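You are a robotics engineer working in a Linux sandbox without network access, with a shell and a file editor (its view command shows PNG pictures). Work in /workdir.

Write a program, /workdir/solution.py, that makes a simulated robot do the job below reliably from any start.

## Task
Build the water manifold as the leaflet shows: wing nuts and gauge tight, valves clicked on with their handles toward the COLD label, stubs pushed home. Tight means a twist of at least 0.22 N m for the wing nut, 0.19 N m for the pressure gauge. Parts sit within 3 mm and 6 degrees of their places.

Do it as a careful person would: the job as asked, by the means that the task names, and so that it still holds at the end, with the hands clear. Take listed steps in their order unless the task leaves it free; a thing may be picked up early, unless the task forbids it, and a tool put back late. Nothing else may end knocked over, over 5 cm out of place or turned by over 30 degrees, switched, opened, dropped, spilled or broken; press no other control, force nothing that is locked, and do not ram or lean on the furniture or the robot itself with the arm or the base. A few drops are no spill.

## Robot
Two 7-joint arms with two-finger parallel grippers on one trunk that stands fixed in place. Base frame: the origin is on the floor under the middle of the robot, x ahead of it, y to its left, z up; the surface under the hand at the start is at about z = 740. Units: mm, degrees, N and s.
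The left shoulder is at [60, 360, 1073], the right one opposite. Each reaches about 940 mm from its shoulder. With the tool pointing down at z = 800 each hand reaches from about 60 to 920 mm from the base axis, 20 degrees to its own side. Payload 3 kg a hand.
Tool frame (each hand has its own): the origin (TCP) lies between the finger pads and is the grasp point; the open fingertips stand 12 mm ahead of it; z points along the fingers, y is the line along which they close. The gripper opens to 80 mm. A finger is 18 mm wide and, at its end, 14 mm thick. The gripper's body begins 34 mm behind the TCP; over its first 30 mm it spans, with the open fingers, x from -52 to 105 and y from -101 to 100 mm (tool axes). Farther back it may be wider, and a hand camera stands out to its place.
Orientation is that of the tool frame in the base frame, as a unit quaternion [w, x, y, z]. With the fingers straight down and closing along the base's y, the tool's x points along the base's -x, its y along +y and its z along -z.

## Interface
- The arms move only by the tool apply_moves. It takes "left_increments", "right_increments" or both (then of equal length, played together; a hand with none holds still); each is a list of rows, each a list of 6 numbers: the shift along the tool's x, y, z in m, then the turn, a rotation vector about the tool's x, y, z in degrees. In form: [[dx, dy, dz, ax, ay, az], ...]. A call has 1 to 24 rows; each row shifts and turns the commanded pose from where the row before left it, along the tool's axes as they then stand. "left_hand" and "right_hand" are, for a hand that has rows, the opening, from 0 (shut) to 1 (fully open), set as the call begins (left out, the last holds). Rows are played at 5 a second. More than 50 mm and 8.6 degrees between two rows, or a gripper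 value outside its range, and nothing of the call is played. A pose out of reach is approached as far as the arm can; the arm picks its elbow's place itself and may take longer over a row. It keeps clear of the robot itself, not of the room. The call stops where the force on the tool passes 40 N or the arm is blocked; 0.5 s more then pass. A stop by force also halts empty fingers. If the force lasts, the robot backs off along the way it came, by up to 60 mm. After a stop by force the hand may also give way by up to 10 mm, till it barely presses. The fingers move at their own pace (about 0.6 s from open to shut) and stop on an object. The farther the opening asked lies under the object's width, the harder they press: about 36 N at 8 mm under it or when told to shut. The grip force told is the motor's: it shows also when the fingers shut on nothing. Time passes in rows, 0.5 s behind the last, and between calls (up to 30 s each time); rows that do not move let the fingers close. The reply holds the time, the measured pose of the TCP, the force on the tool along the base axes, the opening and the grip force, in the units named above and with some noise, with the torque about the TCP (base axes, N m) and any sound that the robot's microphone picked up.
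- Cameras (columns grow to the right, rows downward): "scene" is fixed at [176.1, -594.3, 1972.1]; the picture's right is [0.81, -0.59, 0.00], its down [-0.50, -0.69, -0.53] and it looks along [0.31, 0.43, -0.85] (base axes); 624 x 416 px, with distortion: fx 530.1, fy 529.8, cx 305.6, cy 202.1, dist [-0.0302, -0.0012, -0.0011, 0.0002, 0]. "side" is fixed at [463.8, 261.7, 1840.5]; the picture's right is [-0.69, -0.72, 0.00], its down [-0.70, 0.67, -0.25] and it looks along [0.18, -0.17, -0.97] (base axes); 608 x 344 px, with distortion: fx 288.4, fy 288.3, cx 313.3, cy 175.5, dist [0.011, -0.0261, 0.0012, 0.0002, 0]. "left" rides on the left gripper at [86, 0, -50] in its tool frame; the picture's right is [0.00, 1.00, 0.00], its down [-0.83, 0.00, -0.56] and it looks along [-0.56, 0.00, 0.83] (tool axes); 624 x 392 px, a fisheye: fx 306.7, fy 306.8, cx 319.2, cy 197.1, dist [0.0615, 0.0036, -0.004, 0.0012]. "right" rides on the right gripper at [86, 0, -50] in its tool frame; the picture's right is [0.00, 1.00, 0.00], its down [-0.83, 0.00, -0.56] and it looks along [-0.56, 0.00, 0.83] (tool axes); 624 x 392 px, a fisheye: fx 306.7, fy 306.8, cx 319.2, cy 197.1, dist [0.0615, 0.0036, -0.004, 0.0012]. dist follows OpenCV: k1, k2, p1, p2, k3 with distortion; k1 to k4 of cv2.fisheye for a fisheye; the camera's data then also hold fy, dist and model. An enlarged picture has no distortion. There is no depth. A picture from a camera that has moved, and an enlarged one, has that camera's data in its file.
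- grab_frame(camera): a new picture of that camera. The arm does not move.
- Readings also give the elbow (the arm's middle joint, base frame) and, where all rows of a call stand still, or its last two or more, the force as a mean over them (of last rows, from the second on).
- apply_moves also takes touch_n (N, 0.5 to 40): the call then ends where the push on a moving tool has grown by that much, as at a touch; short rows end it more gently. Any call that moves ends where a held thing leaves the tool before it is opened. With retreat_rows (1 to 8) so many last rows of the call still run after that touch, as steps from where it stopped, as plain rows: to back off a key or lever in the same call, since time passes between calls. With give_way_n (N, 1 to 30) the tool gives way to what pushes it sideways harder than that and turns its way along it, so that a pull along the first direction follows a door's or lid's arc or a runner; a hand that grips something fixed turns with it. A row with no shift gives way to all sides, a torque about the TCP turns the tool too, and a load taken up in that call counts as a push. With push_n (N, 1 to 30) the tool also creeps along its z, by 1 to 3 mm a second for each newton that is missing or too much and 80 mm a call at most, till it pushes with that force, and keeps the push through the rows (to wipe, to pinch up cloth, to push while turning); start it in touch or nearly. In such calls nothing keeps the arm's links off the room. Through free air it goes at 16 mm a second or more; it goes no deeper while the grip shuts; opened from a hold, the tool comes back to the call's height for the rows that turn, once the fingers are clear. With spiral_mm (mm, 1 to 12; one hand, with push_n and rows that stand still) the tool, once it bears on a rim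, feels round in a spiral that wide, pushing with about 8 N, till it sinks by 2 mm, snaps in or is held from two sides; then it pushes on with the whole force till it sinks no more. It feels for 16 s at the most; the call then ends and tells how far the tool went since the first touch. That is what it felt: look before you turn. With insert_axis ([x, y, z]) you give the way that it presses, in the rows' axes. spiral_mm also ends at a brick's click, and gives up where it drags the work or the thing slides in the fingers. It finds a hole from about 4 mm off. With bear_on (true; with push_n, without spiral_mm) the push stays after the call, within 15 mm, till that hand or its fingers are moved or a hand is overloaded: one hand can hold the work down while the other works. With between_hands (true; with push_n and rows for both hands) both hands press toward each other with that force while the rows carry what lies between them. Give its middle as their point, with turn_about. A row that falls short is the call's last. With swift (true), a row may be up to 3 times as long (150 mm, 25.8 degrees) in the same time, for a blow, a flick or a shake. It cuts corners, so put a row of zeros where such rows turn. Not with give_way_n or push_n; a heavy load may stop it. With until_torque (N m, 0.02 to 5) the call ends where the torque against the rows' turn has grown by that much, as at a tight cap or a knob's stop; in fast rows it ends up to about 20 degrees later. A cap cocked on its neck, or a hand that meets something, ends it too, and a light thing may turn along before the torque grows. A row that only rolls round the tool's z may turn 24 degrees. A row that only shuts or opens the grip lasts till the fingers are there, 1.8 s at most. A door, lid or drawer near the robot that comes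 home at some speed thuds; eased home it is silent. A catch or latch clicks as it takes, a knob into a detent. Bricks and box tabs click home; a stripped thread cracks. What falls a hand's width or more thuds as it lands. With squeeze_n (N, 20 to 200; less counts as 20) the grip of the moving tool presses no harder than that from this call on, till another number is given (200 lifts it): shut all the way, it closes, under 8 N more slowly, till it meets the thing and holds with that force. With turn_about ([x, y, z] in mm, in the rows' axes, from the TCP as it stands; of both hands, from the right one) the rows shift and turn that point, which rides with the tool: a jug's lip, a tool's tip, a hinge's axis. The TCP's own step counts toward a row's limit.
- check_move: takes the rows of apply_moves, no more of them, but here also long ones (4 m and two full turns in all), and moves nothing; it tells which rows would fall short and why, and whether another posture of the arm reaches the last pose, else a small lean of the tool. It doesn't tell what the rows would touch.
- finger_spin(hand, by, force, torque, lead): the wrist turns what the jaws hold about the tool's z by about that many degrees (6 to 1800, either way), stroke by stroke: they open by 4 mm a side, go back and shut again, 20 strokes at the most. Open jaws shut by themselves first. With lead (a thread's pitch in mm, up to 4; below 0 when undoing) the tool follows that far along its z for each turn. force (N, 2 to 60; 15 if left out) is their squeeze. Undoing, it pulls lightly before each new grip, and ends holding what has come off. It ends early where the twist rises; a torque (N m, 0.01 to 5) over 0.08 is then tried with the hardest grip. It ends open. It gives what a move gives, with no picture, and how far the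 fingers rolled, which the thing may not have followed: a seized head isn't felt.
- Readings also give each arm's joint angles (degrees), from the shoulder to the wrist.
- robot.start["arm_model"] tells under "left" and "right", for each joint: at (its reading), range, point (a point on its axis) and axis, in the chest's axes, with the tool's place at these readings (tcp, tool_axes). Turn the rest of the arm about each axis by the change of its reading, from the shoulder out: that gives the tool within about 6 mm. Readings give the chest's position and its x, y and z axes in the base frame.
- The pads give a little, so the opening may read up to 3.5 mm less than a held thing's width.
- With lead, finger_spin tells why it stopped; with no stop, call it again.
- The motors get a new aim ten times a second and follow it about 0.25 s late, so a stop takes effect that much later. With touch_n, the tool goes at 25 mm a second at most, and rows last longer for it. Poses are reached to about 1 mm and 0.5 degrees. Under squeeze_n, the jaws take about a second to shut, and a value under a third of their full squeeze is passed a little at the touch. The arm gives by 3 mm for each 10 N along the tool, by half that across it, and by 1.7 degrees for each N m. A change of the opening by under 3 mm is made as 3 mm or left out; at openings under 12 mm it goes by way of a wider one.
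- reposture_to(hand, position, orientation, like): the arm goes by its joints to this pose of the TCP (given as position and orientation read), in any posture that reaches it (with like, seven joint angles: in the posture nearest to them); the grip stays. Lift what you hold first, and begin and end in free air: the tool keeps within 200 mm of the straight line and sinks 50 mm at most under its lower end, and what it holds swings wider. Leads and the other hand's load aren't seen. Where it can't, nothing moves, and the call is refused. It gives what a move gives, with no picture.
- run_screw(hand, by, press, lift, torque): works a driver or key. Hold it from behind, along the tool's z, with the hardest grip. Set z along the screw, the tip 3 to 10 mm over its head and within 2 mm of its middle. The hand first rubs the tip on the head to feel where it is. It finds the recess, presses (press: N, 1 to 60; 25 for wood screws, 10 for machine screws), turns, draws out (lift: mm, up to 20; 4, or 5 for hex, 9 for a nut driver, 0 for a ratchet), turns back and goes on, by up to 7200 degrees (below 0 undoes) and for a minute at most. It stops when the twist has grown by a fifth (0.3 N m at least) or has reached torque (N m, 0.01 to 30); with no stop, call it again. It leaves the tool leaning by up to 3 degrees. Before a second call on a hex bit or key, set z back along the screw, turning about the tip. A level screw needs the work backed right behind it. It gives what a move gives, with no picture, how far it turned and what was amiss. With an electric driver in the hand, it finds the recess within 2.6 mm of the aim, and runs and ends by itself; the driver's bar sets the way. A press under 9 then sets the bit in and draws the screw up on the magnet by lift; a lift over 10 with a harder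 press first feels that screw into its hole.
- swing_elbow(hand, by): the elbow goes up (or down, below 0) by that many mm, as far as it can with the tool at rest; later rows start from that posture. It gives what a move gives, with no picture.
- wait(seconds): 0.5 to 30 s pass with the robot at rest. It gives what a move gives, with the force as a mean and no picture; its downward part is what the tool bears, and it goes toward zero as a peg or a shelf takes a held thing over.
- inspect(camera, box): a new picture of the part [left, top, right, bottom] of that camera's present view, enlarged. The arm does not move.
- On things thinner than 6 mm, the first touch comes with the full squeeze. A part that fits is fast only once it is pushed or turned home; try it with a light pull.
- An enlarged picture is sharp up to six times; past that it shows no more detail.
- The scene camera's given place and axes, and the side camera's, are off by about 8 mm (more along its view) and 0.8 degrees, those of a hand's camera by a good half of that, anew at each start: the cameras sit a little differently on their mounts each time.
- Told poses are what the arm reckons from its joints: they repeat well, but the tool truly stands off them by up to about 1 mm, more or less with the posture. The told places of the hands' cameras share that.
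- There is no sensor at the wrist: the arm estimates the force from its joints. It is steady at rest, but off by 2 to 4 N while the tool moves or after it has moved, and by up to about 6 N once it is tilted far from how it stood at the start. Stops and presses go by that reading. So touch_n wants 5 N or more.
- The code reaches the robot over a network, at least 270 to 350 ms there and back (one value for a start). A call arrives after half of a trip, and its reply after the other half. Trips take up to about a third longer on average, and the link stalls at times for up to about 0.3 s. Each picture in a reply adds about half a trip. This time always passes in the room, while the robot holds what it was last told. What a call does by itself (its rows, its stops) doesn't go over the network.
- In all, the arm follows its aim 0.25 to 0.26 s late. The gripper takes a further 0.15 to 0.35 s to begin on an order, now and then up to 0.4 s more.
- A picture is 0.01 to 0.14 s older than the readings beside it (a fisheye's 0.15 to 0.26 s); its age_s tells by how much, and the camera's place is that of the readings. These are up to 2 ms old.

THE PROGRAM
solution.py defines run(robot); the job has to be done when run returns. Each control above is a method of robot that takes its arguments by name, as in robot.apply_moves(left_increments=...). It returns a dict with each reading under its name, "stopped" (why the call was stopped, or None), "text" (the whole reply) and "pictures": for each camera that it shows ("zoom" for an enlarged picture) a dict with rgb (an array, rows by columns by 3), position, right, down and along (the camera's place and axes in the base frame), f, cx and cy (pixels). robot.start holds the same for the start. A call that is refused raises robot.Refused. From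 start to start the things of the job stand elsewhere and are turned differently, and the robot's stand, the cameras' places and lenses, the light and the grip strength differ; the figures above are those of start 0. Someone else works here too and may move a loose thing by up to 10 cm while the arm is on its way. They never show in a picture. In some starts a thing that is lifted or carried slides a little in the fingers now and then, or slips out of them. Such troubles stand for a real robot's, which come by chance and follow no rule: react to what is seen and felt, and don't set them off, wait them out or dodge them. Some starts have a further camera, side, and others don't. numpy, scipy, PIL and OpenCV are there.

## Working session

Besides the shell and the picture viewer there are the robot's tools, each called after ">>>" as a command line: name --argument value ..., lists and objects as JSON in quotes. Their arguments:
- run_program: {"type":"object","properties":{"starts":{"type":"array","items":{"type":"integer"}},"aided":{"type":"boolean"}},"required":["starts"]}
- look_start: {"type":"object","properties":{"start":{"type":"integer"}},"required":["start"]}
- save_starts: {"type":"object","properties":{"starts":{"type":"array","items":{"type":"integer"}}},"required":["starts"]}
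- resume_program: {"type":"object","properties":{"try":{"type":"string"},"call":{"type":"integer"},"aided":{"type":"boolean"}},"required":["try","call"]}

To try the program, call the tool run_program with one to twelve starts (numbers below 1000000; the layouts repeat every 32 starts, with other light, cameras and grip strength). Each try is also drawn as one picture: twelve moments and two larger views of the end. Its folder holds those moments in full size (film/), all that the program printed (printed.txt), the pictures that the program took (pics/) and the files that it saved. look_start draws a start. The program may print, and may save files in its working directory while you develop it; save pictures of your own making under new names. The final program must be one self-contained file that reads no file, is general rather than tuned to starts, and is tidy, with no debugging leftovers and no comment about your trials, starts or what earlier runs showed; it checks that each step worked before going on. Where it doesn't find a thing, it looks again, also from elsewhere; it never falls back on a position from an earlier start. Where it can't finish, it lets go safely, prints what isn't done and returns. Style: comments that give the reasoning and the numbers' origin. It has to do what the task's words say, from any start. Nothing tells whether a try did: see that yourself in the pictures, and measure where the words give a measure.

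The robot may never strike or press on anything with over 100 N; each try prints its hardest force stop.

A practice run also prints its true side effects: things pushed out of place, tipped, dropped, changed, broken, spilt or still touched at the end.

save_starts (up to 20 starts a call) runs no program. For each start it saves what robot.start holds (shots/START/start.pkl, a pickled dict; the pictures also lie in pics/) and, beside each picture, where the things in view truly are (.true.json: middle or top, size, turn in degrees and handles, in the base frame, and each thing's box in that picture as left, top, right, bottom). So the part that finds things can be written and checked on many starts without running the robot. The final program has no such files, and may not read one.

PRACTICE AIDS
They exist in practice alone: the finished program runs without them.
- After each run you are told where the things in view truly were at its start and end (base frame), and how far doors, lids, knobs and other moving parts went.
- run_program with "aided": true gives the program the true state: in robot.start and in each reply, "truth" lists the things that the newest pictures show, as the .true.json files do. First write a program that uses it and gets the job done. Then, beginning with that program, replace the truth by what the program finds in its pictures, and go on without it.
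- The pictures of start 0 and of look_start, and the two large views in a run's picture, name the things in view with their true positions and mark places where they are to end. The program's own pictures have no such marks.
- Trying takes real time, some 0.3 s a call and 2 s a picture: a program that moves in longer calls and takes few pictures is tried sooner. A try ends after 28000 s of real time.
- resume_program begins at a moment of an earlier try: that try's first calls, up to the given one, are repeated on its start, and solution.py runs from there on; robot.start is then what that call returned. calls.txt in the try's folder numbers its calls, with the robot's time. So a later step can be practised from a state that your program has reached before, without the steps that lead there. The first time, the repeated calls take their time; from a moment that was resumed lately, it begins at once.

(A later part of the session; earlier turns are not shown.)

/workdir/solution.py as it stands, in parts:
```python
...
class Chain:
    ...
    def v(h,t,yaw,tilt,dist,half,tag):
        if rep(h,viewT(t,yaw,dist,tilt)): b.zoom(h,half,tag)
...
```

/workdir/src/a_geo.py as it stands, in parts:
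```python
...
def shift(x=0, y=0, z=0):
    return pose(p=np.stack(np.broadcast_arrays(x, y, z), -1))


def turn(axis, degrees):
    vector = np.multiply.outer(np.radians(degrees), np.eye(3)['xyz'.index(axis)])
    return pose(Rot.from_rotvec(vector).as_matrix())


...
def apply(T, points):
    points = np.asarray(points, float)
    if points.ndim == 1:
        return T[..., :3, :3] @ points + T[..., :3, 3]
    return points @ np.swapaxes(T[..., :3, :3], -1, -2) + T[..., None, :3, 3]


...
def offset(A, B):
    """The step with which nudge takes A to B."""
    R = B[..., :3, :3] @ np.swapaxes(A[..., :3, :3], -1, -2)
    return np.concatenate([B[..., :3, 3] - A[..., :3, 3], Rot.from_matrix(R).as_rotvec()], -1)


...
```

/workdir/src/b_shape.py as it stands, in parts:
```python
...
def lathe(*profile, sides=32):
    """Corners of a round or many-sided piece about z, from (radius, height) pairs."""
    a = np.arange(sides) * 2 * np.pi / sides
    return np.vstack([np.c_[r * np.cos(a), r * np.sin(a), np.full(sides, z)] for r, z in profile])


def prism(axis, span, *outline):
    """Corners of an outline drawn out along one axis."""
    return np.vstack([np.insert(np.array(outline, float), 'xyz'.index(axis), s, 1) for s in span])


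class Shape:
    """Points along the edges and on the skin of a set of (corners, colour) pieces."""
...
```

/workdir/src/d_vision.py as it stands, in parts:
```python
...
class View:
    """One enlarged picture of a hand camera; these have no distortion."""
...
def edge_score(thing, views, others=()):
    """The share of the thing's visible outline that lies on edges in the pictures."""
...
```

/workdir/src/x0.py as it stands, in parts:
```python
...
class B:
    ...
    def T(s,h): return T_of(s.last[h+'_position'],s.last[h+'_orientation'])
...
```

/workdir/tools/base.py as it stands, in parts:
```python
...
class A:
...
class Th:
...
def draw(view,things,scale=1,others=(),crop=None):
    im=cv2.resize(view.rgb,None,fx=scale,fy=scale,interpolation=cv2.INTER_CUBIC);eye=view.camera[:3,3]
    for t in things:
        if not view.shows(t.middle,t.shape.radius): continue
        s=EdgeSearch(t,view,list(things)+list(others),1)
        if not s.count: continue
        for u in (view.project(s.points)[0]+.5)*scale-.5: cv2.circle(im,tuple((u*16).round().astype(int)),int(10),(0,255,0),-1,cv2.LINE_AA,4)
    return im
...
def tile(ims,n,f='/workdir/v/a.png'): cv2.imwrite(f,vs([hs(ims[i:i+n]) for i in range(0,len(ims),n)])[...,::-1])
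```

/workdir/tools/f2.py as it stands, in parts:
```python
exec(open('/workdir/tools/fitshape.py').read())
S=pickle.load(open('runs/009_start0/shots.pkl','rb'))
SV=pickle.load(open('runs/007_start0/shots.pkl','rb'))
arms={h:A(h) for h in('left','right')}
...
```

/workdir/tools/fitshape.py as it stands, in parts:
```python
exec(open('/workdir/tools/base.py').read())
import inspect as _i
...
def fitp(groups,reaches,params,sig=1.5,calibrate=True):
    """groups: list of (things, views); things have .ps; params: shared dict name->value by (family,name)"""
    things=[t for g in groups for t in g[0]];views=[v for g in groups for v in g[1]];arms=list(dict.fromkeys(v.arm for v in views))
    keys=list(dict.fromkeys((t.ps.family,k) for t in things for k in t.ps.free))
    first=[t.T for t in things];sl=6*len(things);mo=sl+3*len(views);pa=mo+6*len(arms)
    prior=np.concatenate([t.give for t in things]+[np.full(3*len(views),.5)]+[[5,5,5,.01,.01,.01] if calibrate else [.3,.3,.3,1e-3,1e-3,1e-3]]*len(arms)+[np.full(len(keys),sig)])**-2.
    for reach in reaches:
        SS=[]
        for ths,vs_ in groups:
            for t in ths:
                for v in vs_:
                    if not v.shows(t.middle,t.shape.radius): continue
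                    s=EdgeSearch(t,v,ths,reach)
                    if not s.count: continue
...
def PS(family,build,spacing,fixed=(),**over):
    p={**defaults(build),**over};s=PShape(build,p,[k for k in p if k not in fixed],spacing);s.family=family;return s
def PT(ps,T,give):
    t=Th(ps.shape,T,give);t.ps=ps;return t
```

View /workdir/v/a.png

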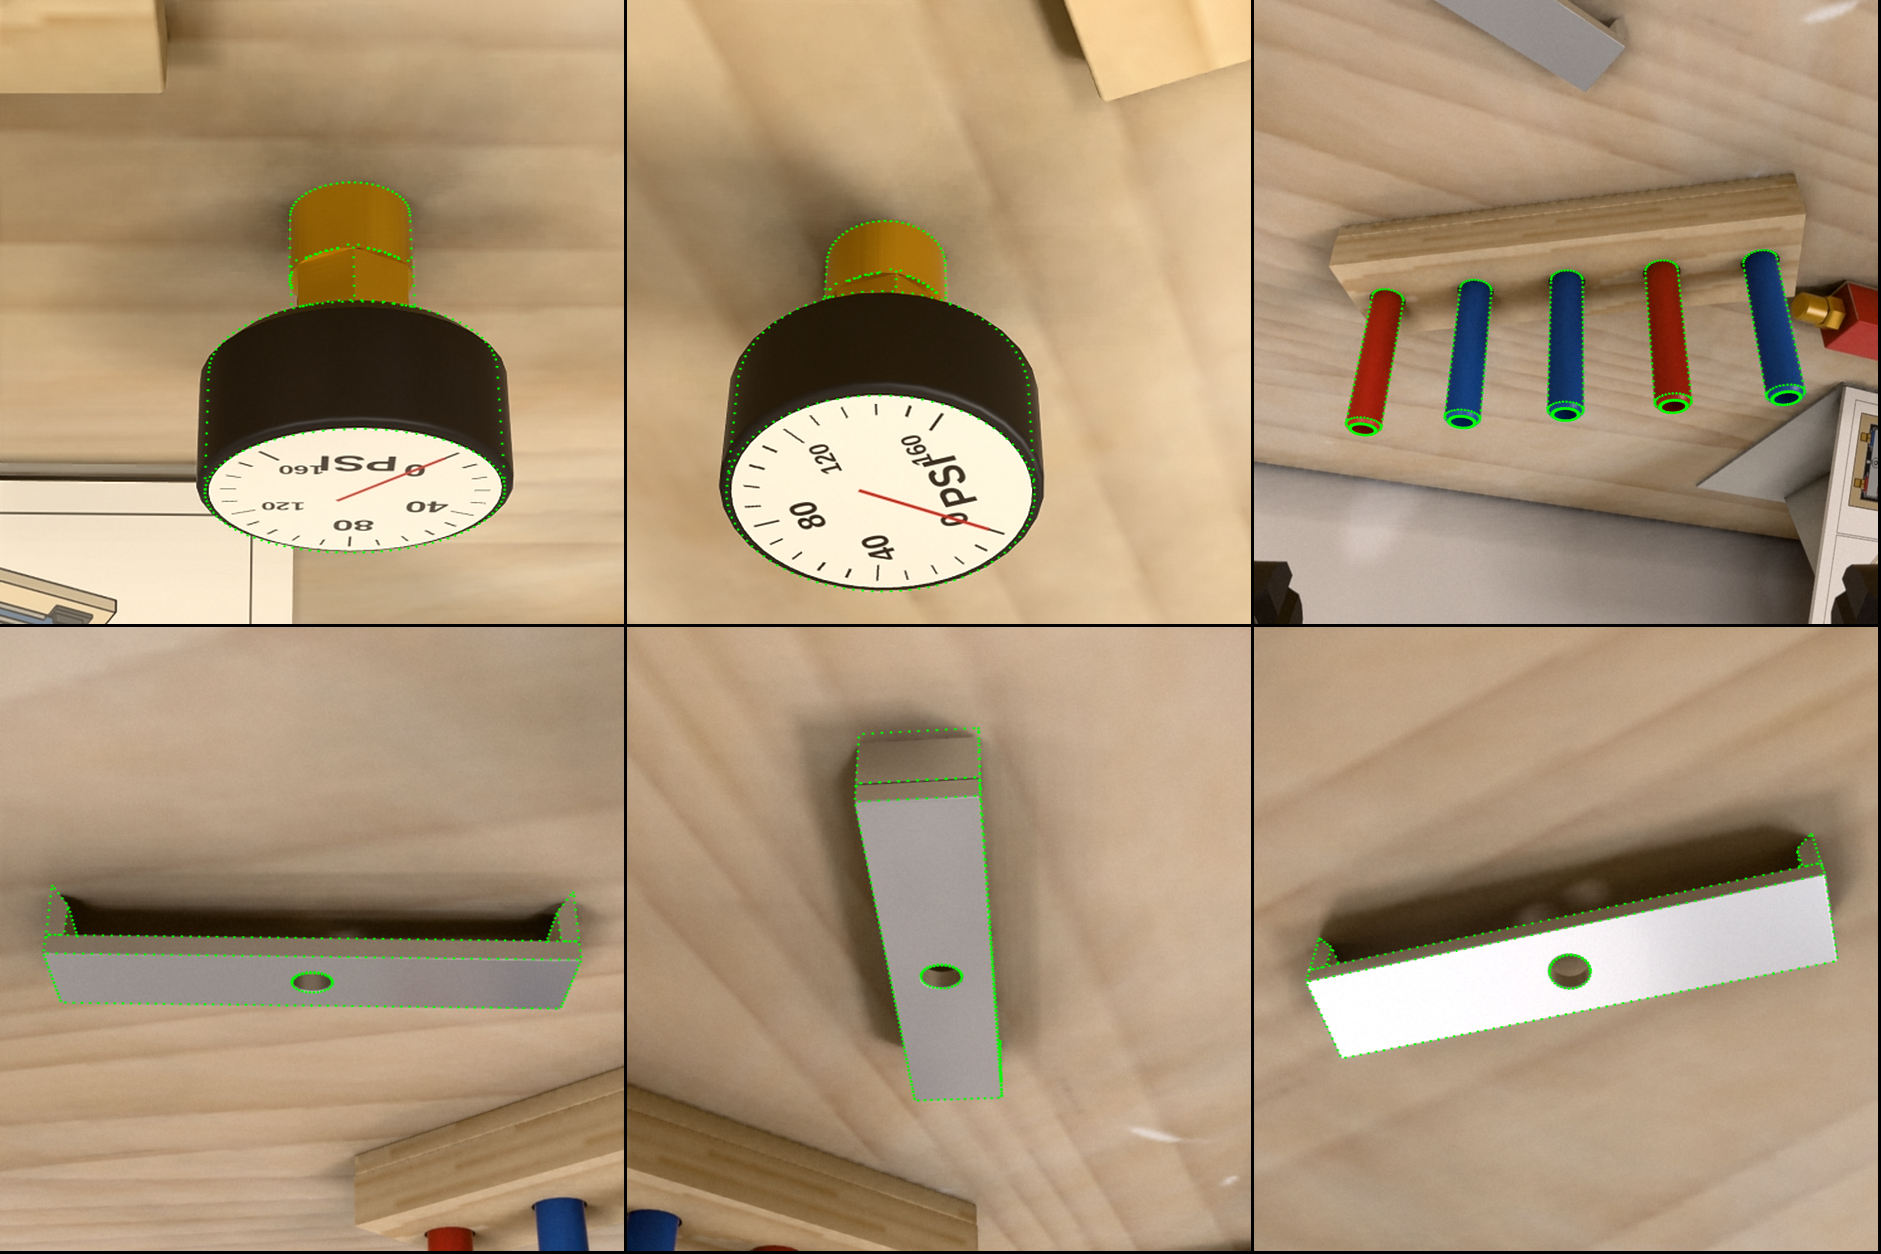

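```bash
cd /workdir && cat > src/c_parts.py <<'E'
# ---------------------------------------------------------------------------------------------
# The parts, as measured in close pictures (mm). Each stands upright on z = 0 of its own frame.
# ---------------------------------------------------------------------------------------------

# On the board, x points to the inlets and y to the HOT label.
LANE, STUD, CRADLE_FLOOR, STUD_TOP = 42, 122, 24, 71
BAR, PORT_TOP = 28, 42                  # a manifold's square body and the top of its ports
PORTS = {BLUE: (-75, -25, 25), RED: (-50, 50)}
GAUGE_PORT = 79


def mouth(radius, z, outward):
    """The rim of a hole, as a wafer that only lends its edge to the fit."""
    return lathe((radius, z), (radius, z + 0.25 * outward)), UNSURE


def board_shape():
    pieces = [(box(170, 85, (0, 18)), WOOD),
              (box(24.7, (-81, -67.3), (18, 18.3)), BLUE), (box(24.7, (67.3, 81), (18, 18.3)), RED)]
    wall = prism('x', (102, 138), (14.6, 24), (14.6, 32), (17.5, 36), (21, 36), (21, 24))
    stop = prism('y', (-14, 14), (140.3, 24), (140.3, 25.7), (143, 29), (147, 29), (147, 24))
    for end in ([1, 1, 1], [-1, 1, 1]):
        pieces.append((box((102, 147), 70, (18, CRADLE_FLOOR)) * end, BLACK))
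        pieces.append(((lathe((4, 24), (4, 70), (3, STUD_TOP)) + [STUD, 0, 0]) * end, UNSURE))
        pieces += [((corners + [0, y, 0]) * end, BLACK)
                   for y in (LANE, -LANE) for corners in (wall, wall * [1, -1, 1], stop)]
    return Shape(pieces, 5)


def manifold_shape(colour):
    """The inlet is at the +x end."""
    section = [(y * a, 14 + z * b) for a, b in ((14, 12.7), (12.7, 14)) for y in (1, -1) for z in (1, -1)]
    lengthwise = shift(z=14) @ turn('y', 90)
    port = lambda x, r: (lathe((r, 27), (r, PORT_TOP - 1.4), (r - 1.4, PORT_TOP)) + [x, 0, 0], BRASS)
    return Shape([(box((98.7, 140), 14.1, (0, BAR)), colour), (box((-140, -94.7), 14.1, (0, BAR)), colour),
                  (prism('x', (-94.7, 98.7), *section), GREY), (box((-94.7, 98.7), 14.1, (9, 19)), colour),
                  (apply(lengthwise, lathe((9.5, 140), (9.5, 149.5), sides=6)), BRASS),
                  (apply(lengthwise, lathe((7.5, 149.5), (7.5, 163), (6.5, 164))), BRASS)]
                 + [port(x, 6.2) for x in PORTS[colour]] + [port(GAUGE_PORT, 6)] * (colour == BLUE), 3.5)


def strap_shape():
    """Its length lies along y; the legs are bevelled to slip over the manifolds."""
    leg = prism('x', (-12, 12), (56.7, 11), (61, 11), (61, 0), (60, 0), (56.7, 4))
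    return Shape([(box(12, 61, (11, 16)), GREY), (leg, GREY), (leg * [1, -1, 1], GREY),
                  mouth(4.8, 16, 1)], 2.5)


def stub_shape(colour):
    return Shape([(lathe((6.5, 0), (7.8, 1.5), (7.8, 88.5), (6.5, 90)), colour),
                  mouth(5.5, 90, 1), mouth(5.5, 0, -1)], 2.5)
E
cat > tools/f3.py <<'E'
exec(open('/workdir/tools/base.py').read())
S=pickle.load(open('runs/009_start0/shots.pkl','rb'))
SV=pickle.load(open('runs/007_start0/shots.pkl','rb'))
flat=(10,10,.01,1e-4,1e-4,.3);free=(10,10,10,1e-4,1e-4,.3)
shp=[board_shape(),manifold_shape(BLUE),manifold_shape(RED),strap_shape(),stub_shape(BLUE),stub_shape(RED)]
def scene(g):
    th=[Th(shp[0],shift(674,66,740)@turn('z',-88),g),Th(shp[1],shift(543,60,740)@turn('z',-89)@shift(-12),g),Th(shp[2],shift(826,18,740)@turn('z',-90)@shift(-12),g),
    Th(shp[3],shift(710,-346,740)@turn('z',-15),g),Th(shp[3],shift(621,-190,740)@turn('z',159),g)]
    return th+[Th(shp[4+c],shift(x,y,748),g) for c,(x,y) in zip([0,1,0,0,1],[(791,-182),(814,-222),(837,-261),(860,-301),(883,-341)])]
for name,shots in(('survey',SV),('close',S[3:]),('all',SV+S[3:])):
  for g in(flat,free):
    arms={h:A(h) for h in('left','right')}
    VS=[View(s,arms[s['hand']]) for s in SV]
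    V=[View(s,arms[s['hand']]) for s in shots]
    th=scene(flat);T0=[t.T for t in th]
    fit(th,V,reaches=(10,6,4),calibrate=True)
    for t in th:t.give=np.array(g)
    fit(th,V,reaches=(3,2,1.2,1),calibrate=True)
    print(name,[offset(np.eye(4),a.mount)*[1,1,1,57,57,57] for a in arms.values()],'slack',np.std([v.slack for v in V],0),'score',np.array([edge_score(t,V,th) for t in th]))
    print(np.array([t.T[:3,3]-T[:3,3] for t,T in zip(th,T0)]).T)
E
time python tools/f3.py
```

```text
survey [array([ 0.35, -3.03, -9.02, -0.14,  0.27,  0.22]), array([ 0.39, -4.53, -5.83, -0.05, -0.03, -0.43])] slack [0.18 0.32 0.21] score [0.62 0.56 0.66 0.58 0.69 0.61 0.58 0.58 0.59 0.5 ]
[[ 0.77  0.1   1.68  0.94  0.34  0.86  0.88  1.17  1.5   1.45]
 [ 0.51  0.28  0.6  -0.38  0.4   0.58  0.8  -0.07 -0.12  0.26]
 [-0.    0.    0.   -0.   -0.    0.    0.    0.    0.    0.  ]]
survey [array([ 0.26, -3.29, -7.69, -0.11,  0.28,  0.21]), array([-0.08, -4.41, -4.62,  0.  ,  0.02, -0.43])] slack [0.17 0.32 0.18] score [0.63 0.56 0.66 0.58 0.69 0.61 0.58 0.58 0.6  0.51]
[[ 0.85  0.15  1.57  0.95  0.45  0.6   0.4   0.64  0.72  1.06]
 [ 0.47  0.22  0.61 -0.3   0.32  0.48  0.75 -0.06  0.13  0.32]
 [-1.65 -1.1  -1.14 -1.04 -1.54 -0.46 -0.17 -0.26 -0.07  0.12]]
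close [array([ 0.66, -3.19, -8.96, -0.08,  0.17,  0.28]), array([-0.44, -3.82, -5.91,  0.04,  0.04, -0.35])] slack [0.63 0.24 1.77] score [0.61 0.75 0.6  0.81 0.59 0.47 0.55 0.56 0.54 0.54]
[[ 0.45 -0.3   0.95  0.4  -0.23  0.38  0.71  0.85  1.15  1.34]
 [ 0.48  0.34  0.09  0.31  1.02  1.03  1.2   0.28  0.4   0.47]
 [-0.    0.   -0.    0.    0.   -0.   -0.    0.   -0.    0.  ]]
close [array([ 0.51, -3.49, -8.31, -0.05,  0.19,  0.26]), array([-0.72, -3.92, -5.67,  0.09,  0.08, -0.36])] slack [0.5  0.23 1.76] score [0.61 0.75 0.6  0.81 0.62 0.47 0.55 0.57 0.57 0.51]
[[ 0.45 -0.41  1.03  0.37 -0.19  0.7   1.24 -0.3   4.85  5.66]
 [ 0.43  0.23  0.05  0.46  0.54  0.61  0.82 -0.87  0.44  0.02]
 [-0.97 -0.68 -1.07  0.09 -1.36 -0.67 -0.84  0.23 -2.4  -2.55]]
all [array([ 0.44, -3.16, -8.96, -0.12,  0.24,  0.24]), array([-0.29, -4.49, -5.6 ,  0.02,  0.02, -0.41])] slack [0.25 0.34 0.44] score [0.63 0.65 0.7  0.74 0.68 0.54 0.58 0.58 0.57 0.53]
[[ 0.61 -0.14  1.41  0.6  -0.05  0.39  0.6   0.83  1.07  1.33]
 [ 0.56  0.3   0.49 -0.03  0.32  0.63  0.85  0.01  0.14  0.3 ]
 [-0.01  0.    0.01 -0.   -0.   -0.    0.    0.    0.    0.  ]]
all [array([ 0.39, -3.06, -9.3 , -0.13,  0.25,  0.24]), array([-0.37, -4.22, -5.97,  0.02,  0.03, -0.41])] slack [0.27 0.31 0.41] score [0.64 0.65 0.7  0.74 0.69 0.54 0.58 0.58 0.58 0.54]
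[[ 0.68 -0.1   1.28  0.68  0.09  0.2   0.28  0.53  0.59  0.89]
 [ 0.55  0.28  0.48 -0.04  0.2   0.67  0.83  0.01  0.17  0.35]
 [ 0.33  0.36  0.66  0.48 -0.06  1.03  1.18  1.21  1.32  1.29]]
real	0m21.817s
user	0m36.517s
sys	0m0.947s
```

```bash
cd /workdir && cat > tools/f4.py <<'E'
exec(open('/workdir/tools/f3.py').read().split('for name,shots')[0])
arms={h:A(h) for h in('left','right')}
V=[View(s,arms[s['hand']]) for s in SV+S[3:]]
th=scene(flat)
fit(th,V,reaches=(10,6,4,3,2),calibrate=True)
fit(th,V,reaches=(4,3,2,1.2,1),calibrate=True,slack=3)
for v,s in zip(V,SV+S[3:]): print(s['hand'],s['tag'],v.slack,s['tool'][:3,3],np.round(offset(s['tool']@CAMERA,v.told)*[1,1,1,57,57,57],1),s.get('age_s'))
pickle.dump({h:a.mount for h,a in arms.items()},open('v/mount0.pkl','wb'))
E
python tools/f4.py; cat runs/009_start0/calls.txt | tail -8
```

```text
left survey [-0.11  1.47  0.65] [ 517.   481.  1087.7] [ 0.6 -0.3 -0.   0.   0.   0. ] 0.226
left survey [0.42 0.49 0.53] [ 601.7  224.2 1069.1] [ 0.   0.9 -0.3 -0.1 -0.1 -0.1] 0.251
left survey [-0.09  0.63  0.39] [ 702.2  169.8 1079.2] [-0.1  0.4 -0.3 -0.  -0.1  0.2] 0.241
left survey [-0.25  0.2   0.14] [ 506.4  206.3 1078.7] [-0.4  0.7  0.   0.  -0.1  0.2] 0.228
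left survey [0.85 1.58 1.53] [ 805.5  461.2 1081.8] [-0.1  0.5 -0.7 -0.  -0.1  0.1] 0.233
right survey [-0.86 -1.46  1.  ] [ 517.7 -479.9 1087.6] [-0.6  0.9 -0.  -0.1 -0.2 -0.1] 0.188
right survey [-0.08 -0.42  0.1 ] [ 601.3 -224.6 1069.4] [-0.1  0.4 -0.  -0.  -0.1  0.1] 0.19
right survey [0.28 0.31 0.14] [ 702.1 -170.3 1078.8] [ 0.2  1.3  0.  -0.1 -0.1 -0.2] 0.193
right survey [-0.96  0.66  0.67] [ 505.8 -206.7 1079.2] [ 0.2  0.7  0.   0.   0.  -0.1] 0.19
right survey [-0.34 -1.89  2.51] [ 804.8 -461.6 1081.6] [ 0.1  0.7 -0.2 -0.1 -0.1 -0. ] 0.175
left cradle [ 0.08 -0.1   1.04] [699.2 190.  957.9] [-0.2  0.9 -0.2 -0.1 -0.1 -0. ] 0.243
left cradle [ 0.2   0.13 -0.52] [548.9 190.  915. ] [ 0.2  0.3  0.2 -0.   0.   0. ] 0.25
left cradle [-0.25  0.5  -0.13] [653.2 283.7 933.9] [ 0.1  0.7 -0.1 -0.1 -0.   0.1] 0.256
left man [-0.24  0.07 -0.36] [572.2 149.4 947.7] [-0.2  1.1 -0.2 -0.  -0.1 -0.1] 0.229
left man [ 0.27  0.06 -0.56] [434.6 150.2 915.5] [ 0.2  0.1 -0.2  0.  -0.   0.1] 0.242
right cradle [-0.16  0.35 -1.22] [556.4 -56.5 914.9] [ 0.2 -0.5  0.6  0.1  0.   0.1] 0.203
right cradle [ 0.17  0.33 -0.11] [ 659.3 -164.9  924.8] [-0.2  1.1  0.  -0.  -0.  -0.1] 0.177
right cradle [-0.13  0.67  0.15] [666.1   7.1 948.5] [ 0.2  0.6  0.2 -0.  -0.  -0. ] 0.192
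right man [ 0.2   0.26 -0.95] [572.2 -30.3 947.4] [-0.1  0.8  0.8 -0.1 -0.1 -0.1] 0.174
right man [ 0.19 -0.1  -0.92] [433.9 -29.9 914.9] [ 0.4  0.7  0.4 -0.1  0.1  0. ] 0.181
right strap [ 0.1  -0.9  -0.16] [ 739.6 -346.6  933.2] [-0.2  1.3 -0.4 -0.1  0.   0. ] 0.176
right strap [-0.07 -0.93 -0.67] [ 580.9 -311.5  878.8] [ 0.6  0.4  0.4 -0.1 -0.   0.1] 0.205
right strap [ 0.28 -0.77  0.07] [ 668.8 -460.3  890.1] [ 0.1  1.7  0.1 -0.1 -0.1 -0. ] 0.195
right strap [ 0.21 -0.83  0.51] [ 767.6 -379.4  922.5] [-0.2  2.1  0.8 -0.1 -0.1  0.2] 0.199
right stub [ 0.25 -0.25 -0.28] [ 677.4 -319.   964.7] [ 0.2  0.5  0.3 -0.1 -0.1  0. ] 0.197
31 69.0 s reposture_to
32 69.4 s inspect
33 73.8 s reposture_to
34 74.1 s inspect
35 76.4 s reposture_to
36 76.8 s inspect
37 80.7 s reposture_to
38 81.1 s inspect
```

```bash
cd /workdir && sed -i 's/\[.3,.3,.3,1e-3,1e-3,1e-3\]/[.003,.003,.003,1e-5,1e-5,1e-5]/' tools/fitshape.py && cat > tools/f5.py <<'E'
exec(open('/workdir/tools/fitshape.py').read())
def truth(n): return json.load(open(f'/workdir/shots/{n}/pics/000_scene.true.json'))['things']
S=pickle.load(open('runs/009_start0/shots.pkl','rb'));SV=pickle.load(open('runs/007_start0/shots.pkl','rb'))
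arms={h:A(h) for h in('left','right')};M=pickle.load(open('v/mount0.pkl','rb'))
for h in arms: arms[h].mount=M[h]
VS=[View(s,arms[s['hand']]) for s in SV];V=[View(s,arms[s['hand']]) for s in S]
def gauge(r=10.5,z0=13.5,hr=10.5,z1=27,cr=20,z2=30,R=25,c=1.5,H=52,D=23.6):
    return [(lathe((r,0),(r,z0)),BRASS),(lathe((hr,z0),(hr,z1),sides=6),BRASS),(lathe((cr,z1),(R,z2),(R,H-c),(D,H)),BLACK)]
flat=(10,10,.01,1e-4,1e-4,.3)
g=PT(PS('gauge',gauge,2),shift(814.4,388.8,740),flat)
fit([g],V[:3],reaches=(2,1))
fitp([([g],V[:3])],(2,1.5,1.5,1,1,1),{},calibrate=False,sig=.7)
ims=[draw(V[0],[g]),draw(V[1],[g])]
S=[s for s in pickle.load(open('runs/005_start2/shots.pkl','rb')) if 'dist' not in s];SV=pickle.load(open('runs/007_start2/shots.pkl','rb'))
arms={h:A(h) for h in('left','right')}
VS=[View(s,arms[s['hand']]) for s in SV];V=[View(s,arms[s['hand']]) for s in S]
th=[]
for t in truth(2):
    T=shift(*t['centre'][:2],740)@turn('z',t['yaw'])
    if 'board' in t['name']: th.append(Th(board_shape(),T,flat))
    elif 'manifold' in t['name']: th.append(Th(manifold_shape(BLUE if 'cold' in t['name'] else RED),T@shift(-12),flat))
    elif 'valve' in t['name'] or 'nut' in t['name']: print(t)
fit(th,VS+V[5:10],reaches=(10,6,4,3,2,1),calibrate=True)
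print([offset(np.eye(4),a.mount)*[1,1,1,57,57,57] for a in arms.values()])
pickle.dump({h:a.mount for h,a in arms.items()},open('v/mount2.pkl','wb'))
tile([cv2.resize(i,None,fx=.75,fy=.75,interpolation=cv2.INTER_AREA) for i in ims+[V[i].rgb for i in(0,1,2,3,4,5,10,11,12,13)]],4)
E
python tools/f5.py
```

```text
gauge r=10.47, z0=13.06, hr=10.51, z1=29.92?, cr=21.79?, z2=33.03, R=25.01, c=0.80?, H=52.47?, D=23.08?
{'name': 'shutoff valve', 'centre': [750.0, 466.0, 751.0], 'size': [25.0, 37.0, 56.0], 'yaw': -112.0, 'tilt': 92, 'foot_top_z': [732.0, 769.0], 'box': [131, 255, 161, 289]}
{'name': 'shutoff valve', 'centre': [481.0, 420.0, 751.0], 'size': [25.0, 37.0, 56.0], 'yaw': 100.0, 'tilt': 92, 'foot_top_z': [732.0, 769.0], 'box': [267, 328, 311, 363]}
{'name': 'shutoff valve', 'centre': [735.0, 521.0, 751.0], 'size': [25.0, 37.0, 56.0], 'yaw': 86.0, 'tilt': 92, 'foot_top_z': [732.0, 769.0], 'box': [109, 277, 142, 310]}
{'name': 'shutoff valve', 'centre': [445.0, 344.0, 751.0], 'size': [25.0, 37.0, 56.0], 'yaw': -42.0, 'tilt': 92, 'foot_top_z': [732.0, 769.0], 'box': [322, 318, 364, 340]}
{'name': 'shutoff valve', 'centre': [597.0, 403.0, 761.0], 'size': [25.0, 37.0, 56.0], 'yaw': 55.0, 'tilt': 91, 'foot_top_z': [745.0, 777.0], 'box': [226, 273, 254, 310]}
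{'name': 'wing nut', 'centre': [570.0, -125.0, 749.0], 'size': [44.0, 17.0, 22.0], 'yaw': -140.0, 'tilt': 90, 'foot_top_z': [740.0, 757.0], 'box': [428, 156, 450, 166]}
[array([ 3.67,  4.2 ,  3.12, -0.25,  0.1 , -0.25]), array([-1.16,  5.01,  5.84,  0.2 , -0.  , -0.16])]
```

View /workdir/v/a.png

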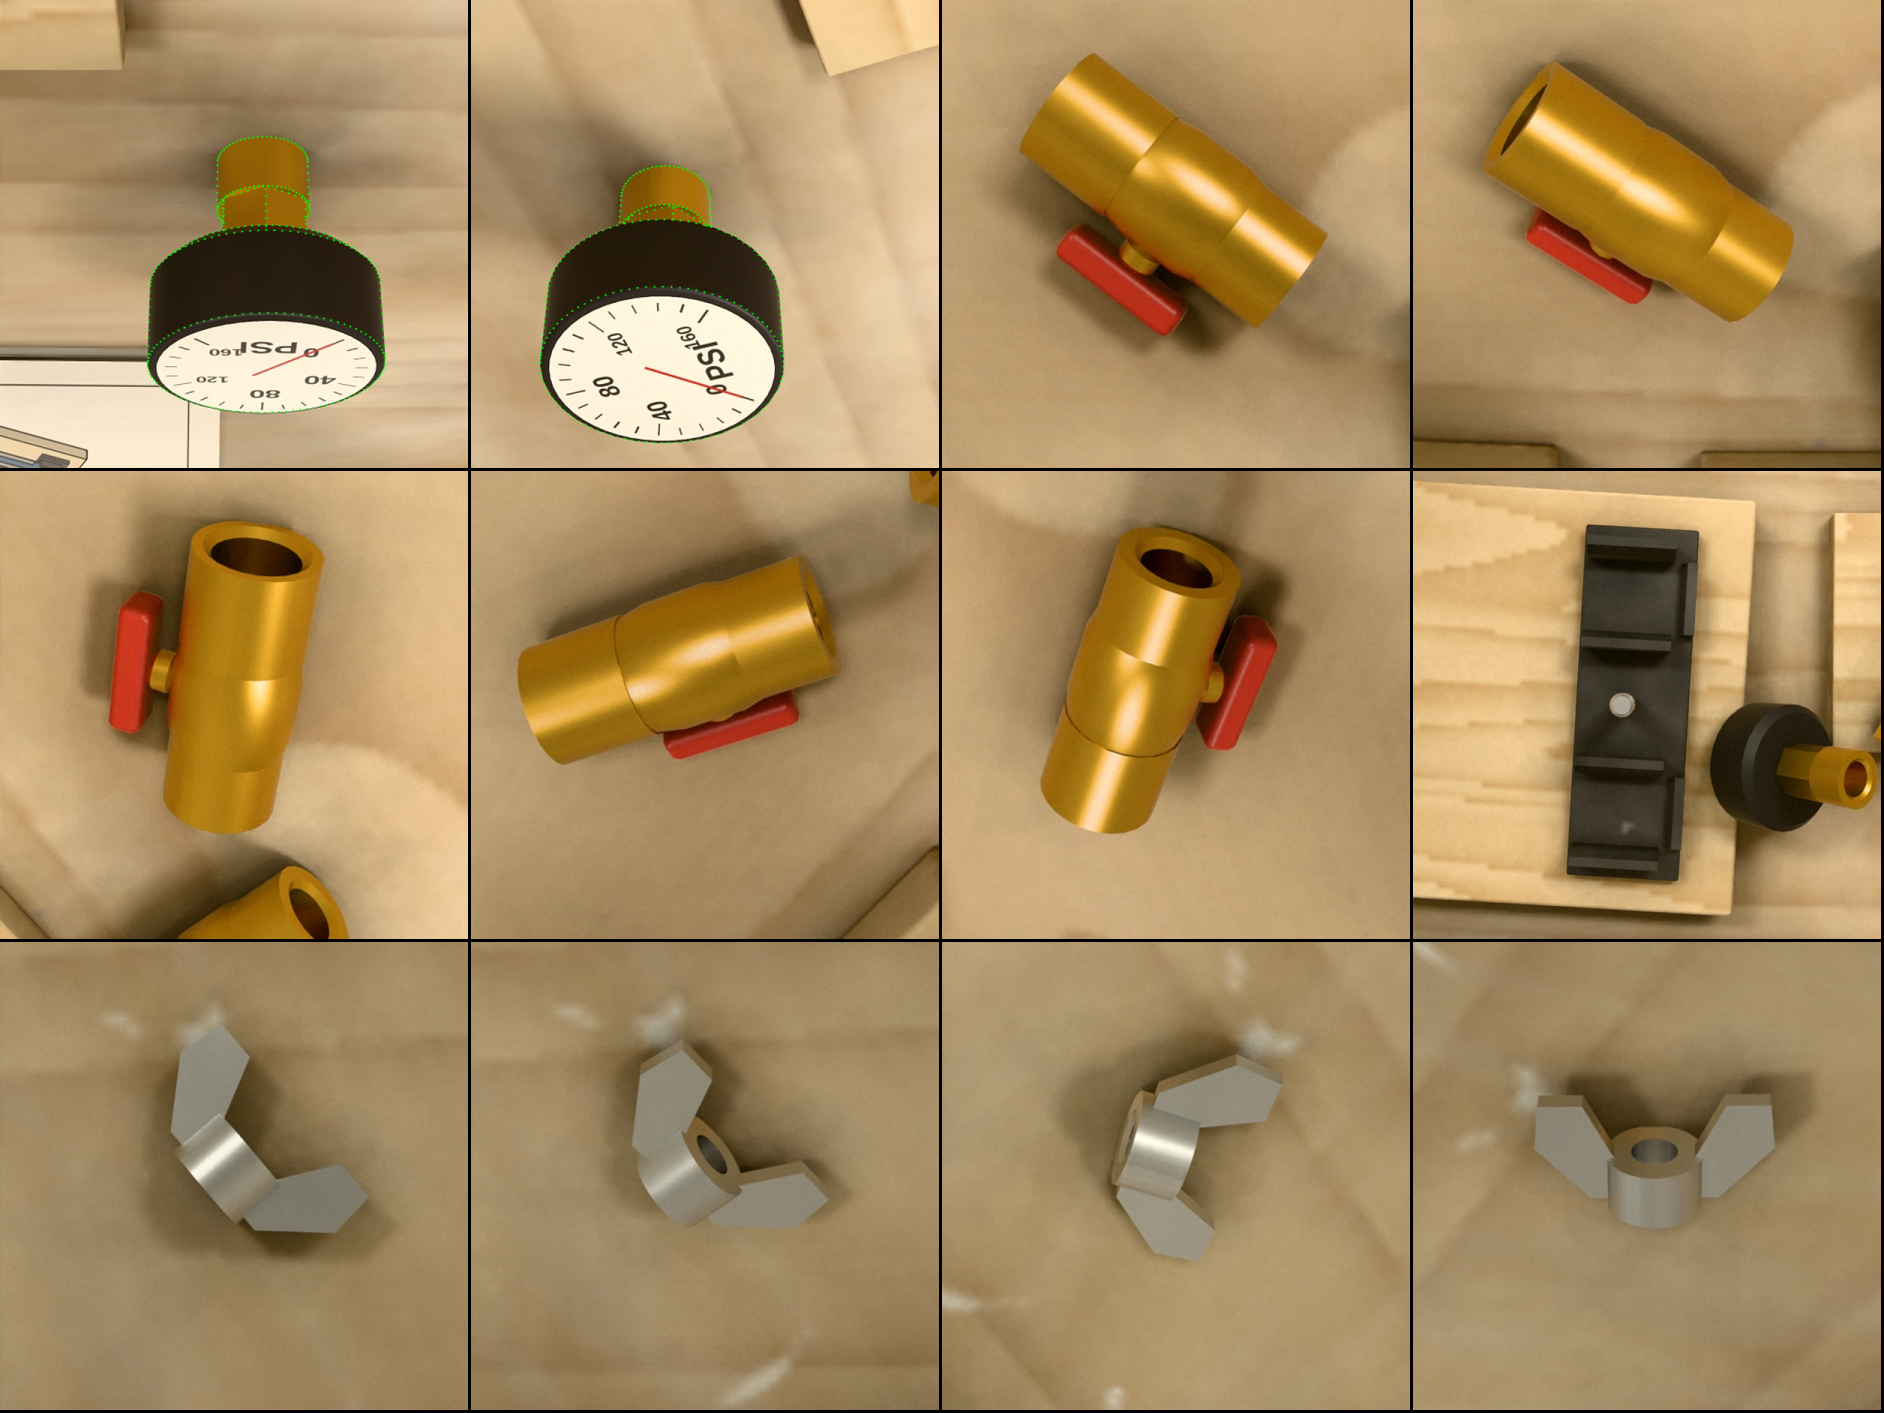

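```bash
cd /workdir && cat > tools/f6.py <<'E'
exec(open('/workdir/tools/fitshape.py').read())
S=[s for s in pickle.load(open('runs/005_start2/shots.pkl','rb')) if 'dist' not in s];SV=pickle.load(open('runs/007_start2/shots.pkl','rb'))
arms={h:A(h) for h in('left','right')};M=pickle.load(open('v/mount2.pkl','rb'))
for h in arms: arms[h].mount=M[h]
VS=[View(s,arms[s['hand']]) for s in SV];V=[View(s,arms[s['hand']]) for s in S]
def valve(r0=11,r1=12,rb=12.5,z0=14,zb=26,z1=35,L=56,hz0=13,hz1=39,hy0=17.5,hy1=23,hx=4,sr=3,sz=26,b0=6.3,b1=8.3,r2=12):
    stem=apply(turn('x',90),lathe((sr,10),(sr,hy0),sides=16))+[0,0,sz]
    return [(lathe((r0,0),(r0,zb)),BRASS),(lathe((r0,z0),(rb-.3,(z0+zb)/2+1),(rb,zb),(rb-.2,(zb+z1)/2),(r2-.3,z1)),BRASS),(lathe((r1,z1),(r1,L)),BRASS),(stem,BRASS),
        (box(hx,(-hy1,-hy0),(hz0,hz1)),RED),(lathe((b0,-.25),(b0,0)),UNSURE),(lathe((b1,L),(b1,L+.25)),UNSURE)]
def nut(r=8.5,h=10,t=2,x0=7.5,z0=2.5,xa=11.5,za=2.5,x1=22,z1=14,top=22,x2=14,z2=10,b=4.2):
    wing=prism('y',(-t,t),(x0,z0),(xa,za),(x1,z1),(x1,top),(x2,top),(x0,z2))
    return [(lathe((r,0),(r,h)),GREY),(wing,GREY),(wing*[-1,1,1],GREY),(lathe((b,-.25),(b,0)),UNSURE),(lathe((b,h),(b,h+.25)),UNSURE)]
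def best(ps,cands,W):
    res=[]
    for T in cands:
        t=PT(ps,T,(10,10,5,.3,.3,.3));fit([t],W,reaches=(6,4,2.5,1.5),slack=.01);res.append((edge_score(t,W),t))
    print(np.sort([r[0] for r in res])[::-1][:5]);return max(res,key=lambda r:r[0])[1]
pv=PS('valve',valve,2)
v=best(pv,[shift(445,344,752)@turn('z',y)@turn('y',90)@turn('z',r)@shift(0,0,-28) for y in(48,-132) for r in(-25,-155)],V[:5])
pn=PS('nut',nut,1.5)
n=best(pn,[shift(570,-125,748.5)@turn('z',y)@turn('x',90)@shift(0,0,-11) for y in(-140,40)],V[10:14])
fitp([([v],V[:5]),([n],V[10:14])],(2,2,1.5,1.5,1,1,.7,.7),{},calibrate=False,sig=.7)
print(v.T,n.T)
tile([draw(V[i],[v]) for i in(0,2,4)]+[draw(V[i],[n]) for i in(10,12,13)],3)
E
python tools/f6.py
```

```text
[0.39 0.36 0.3  0.3 ]
[0.32 0.17]
valve r0=11.53, r1=12.00, rb=12.69, z0=15.06, zb=21.28?, z1=36.16, L=56.24, hz0=12.55, hz1=39.60, hy0=17.98, hy1=23.76, hx=1.88, sr=0.72, sz=26.05, b0=8.44, b1=10.02, r2=12.30
nut r=9.01, h=11.07, t=2.01, x0=7.52, z0=2.10, xa=11.99, za=1.96, x1=21.65, z1=12.57, top=22.14, x2=13.03, z2=11.21, b=4.32
[[  0.14  -0.78  -0.6  457.69]
 [ -0.14   0.59  -0.8  369.35]
 [  0.98   0.2   -0.03 753.58]
 [  0.     0.     0.     1.  ]] [[  -0.76   -0.     -0.65  575.92]
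 [  -0.65    0.      0.76 -133.28]
 [   0.      1.     -0.    749.69]
 [   0.      0.      0.      1.  ]]
```

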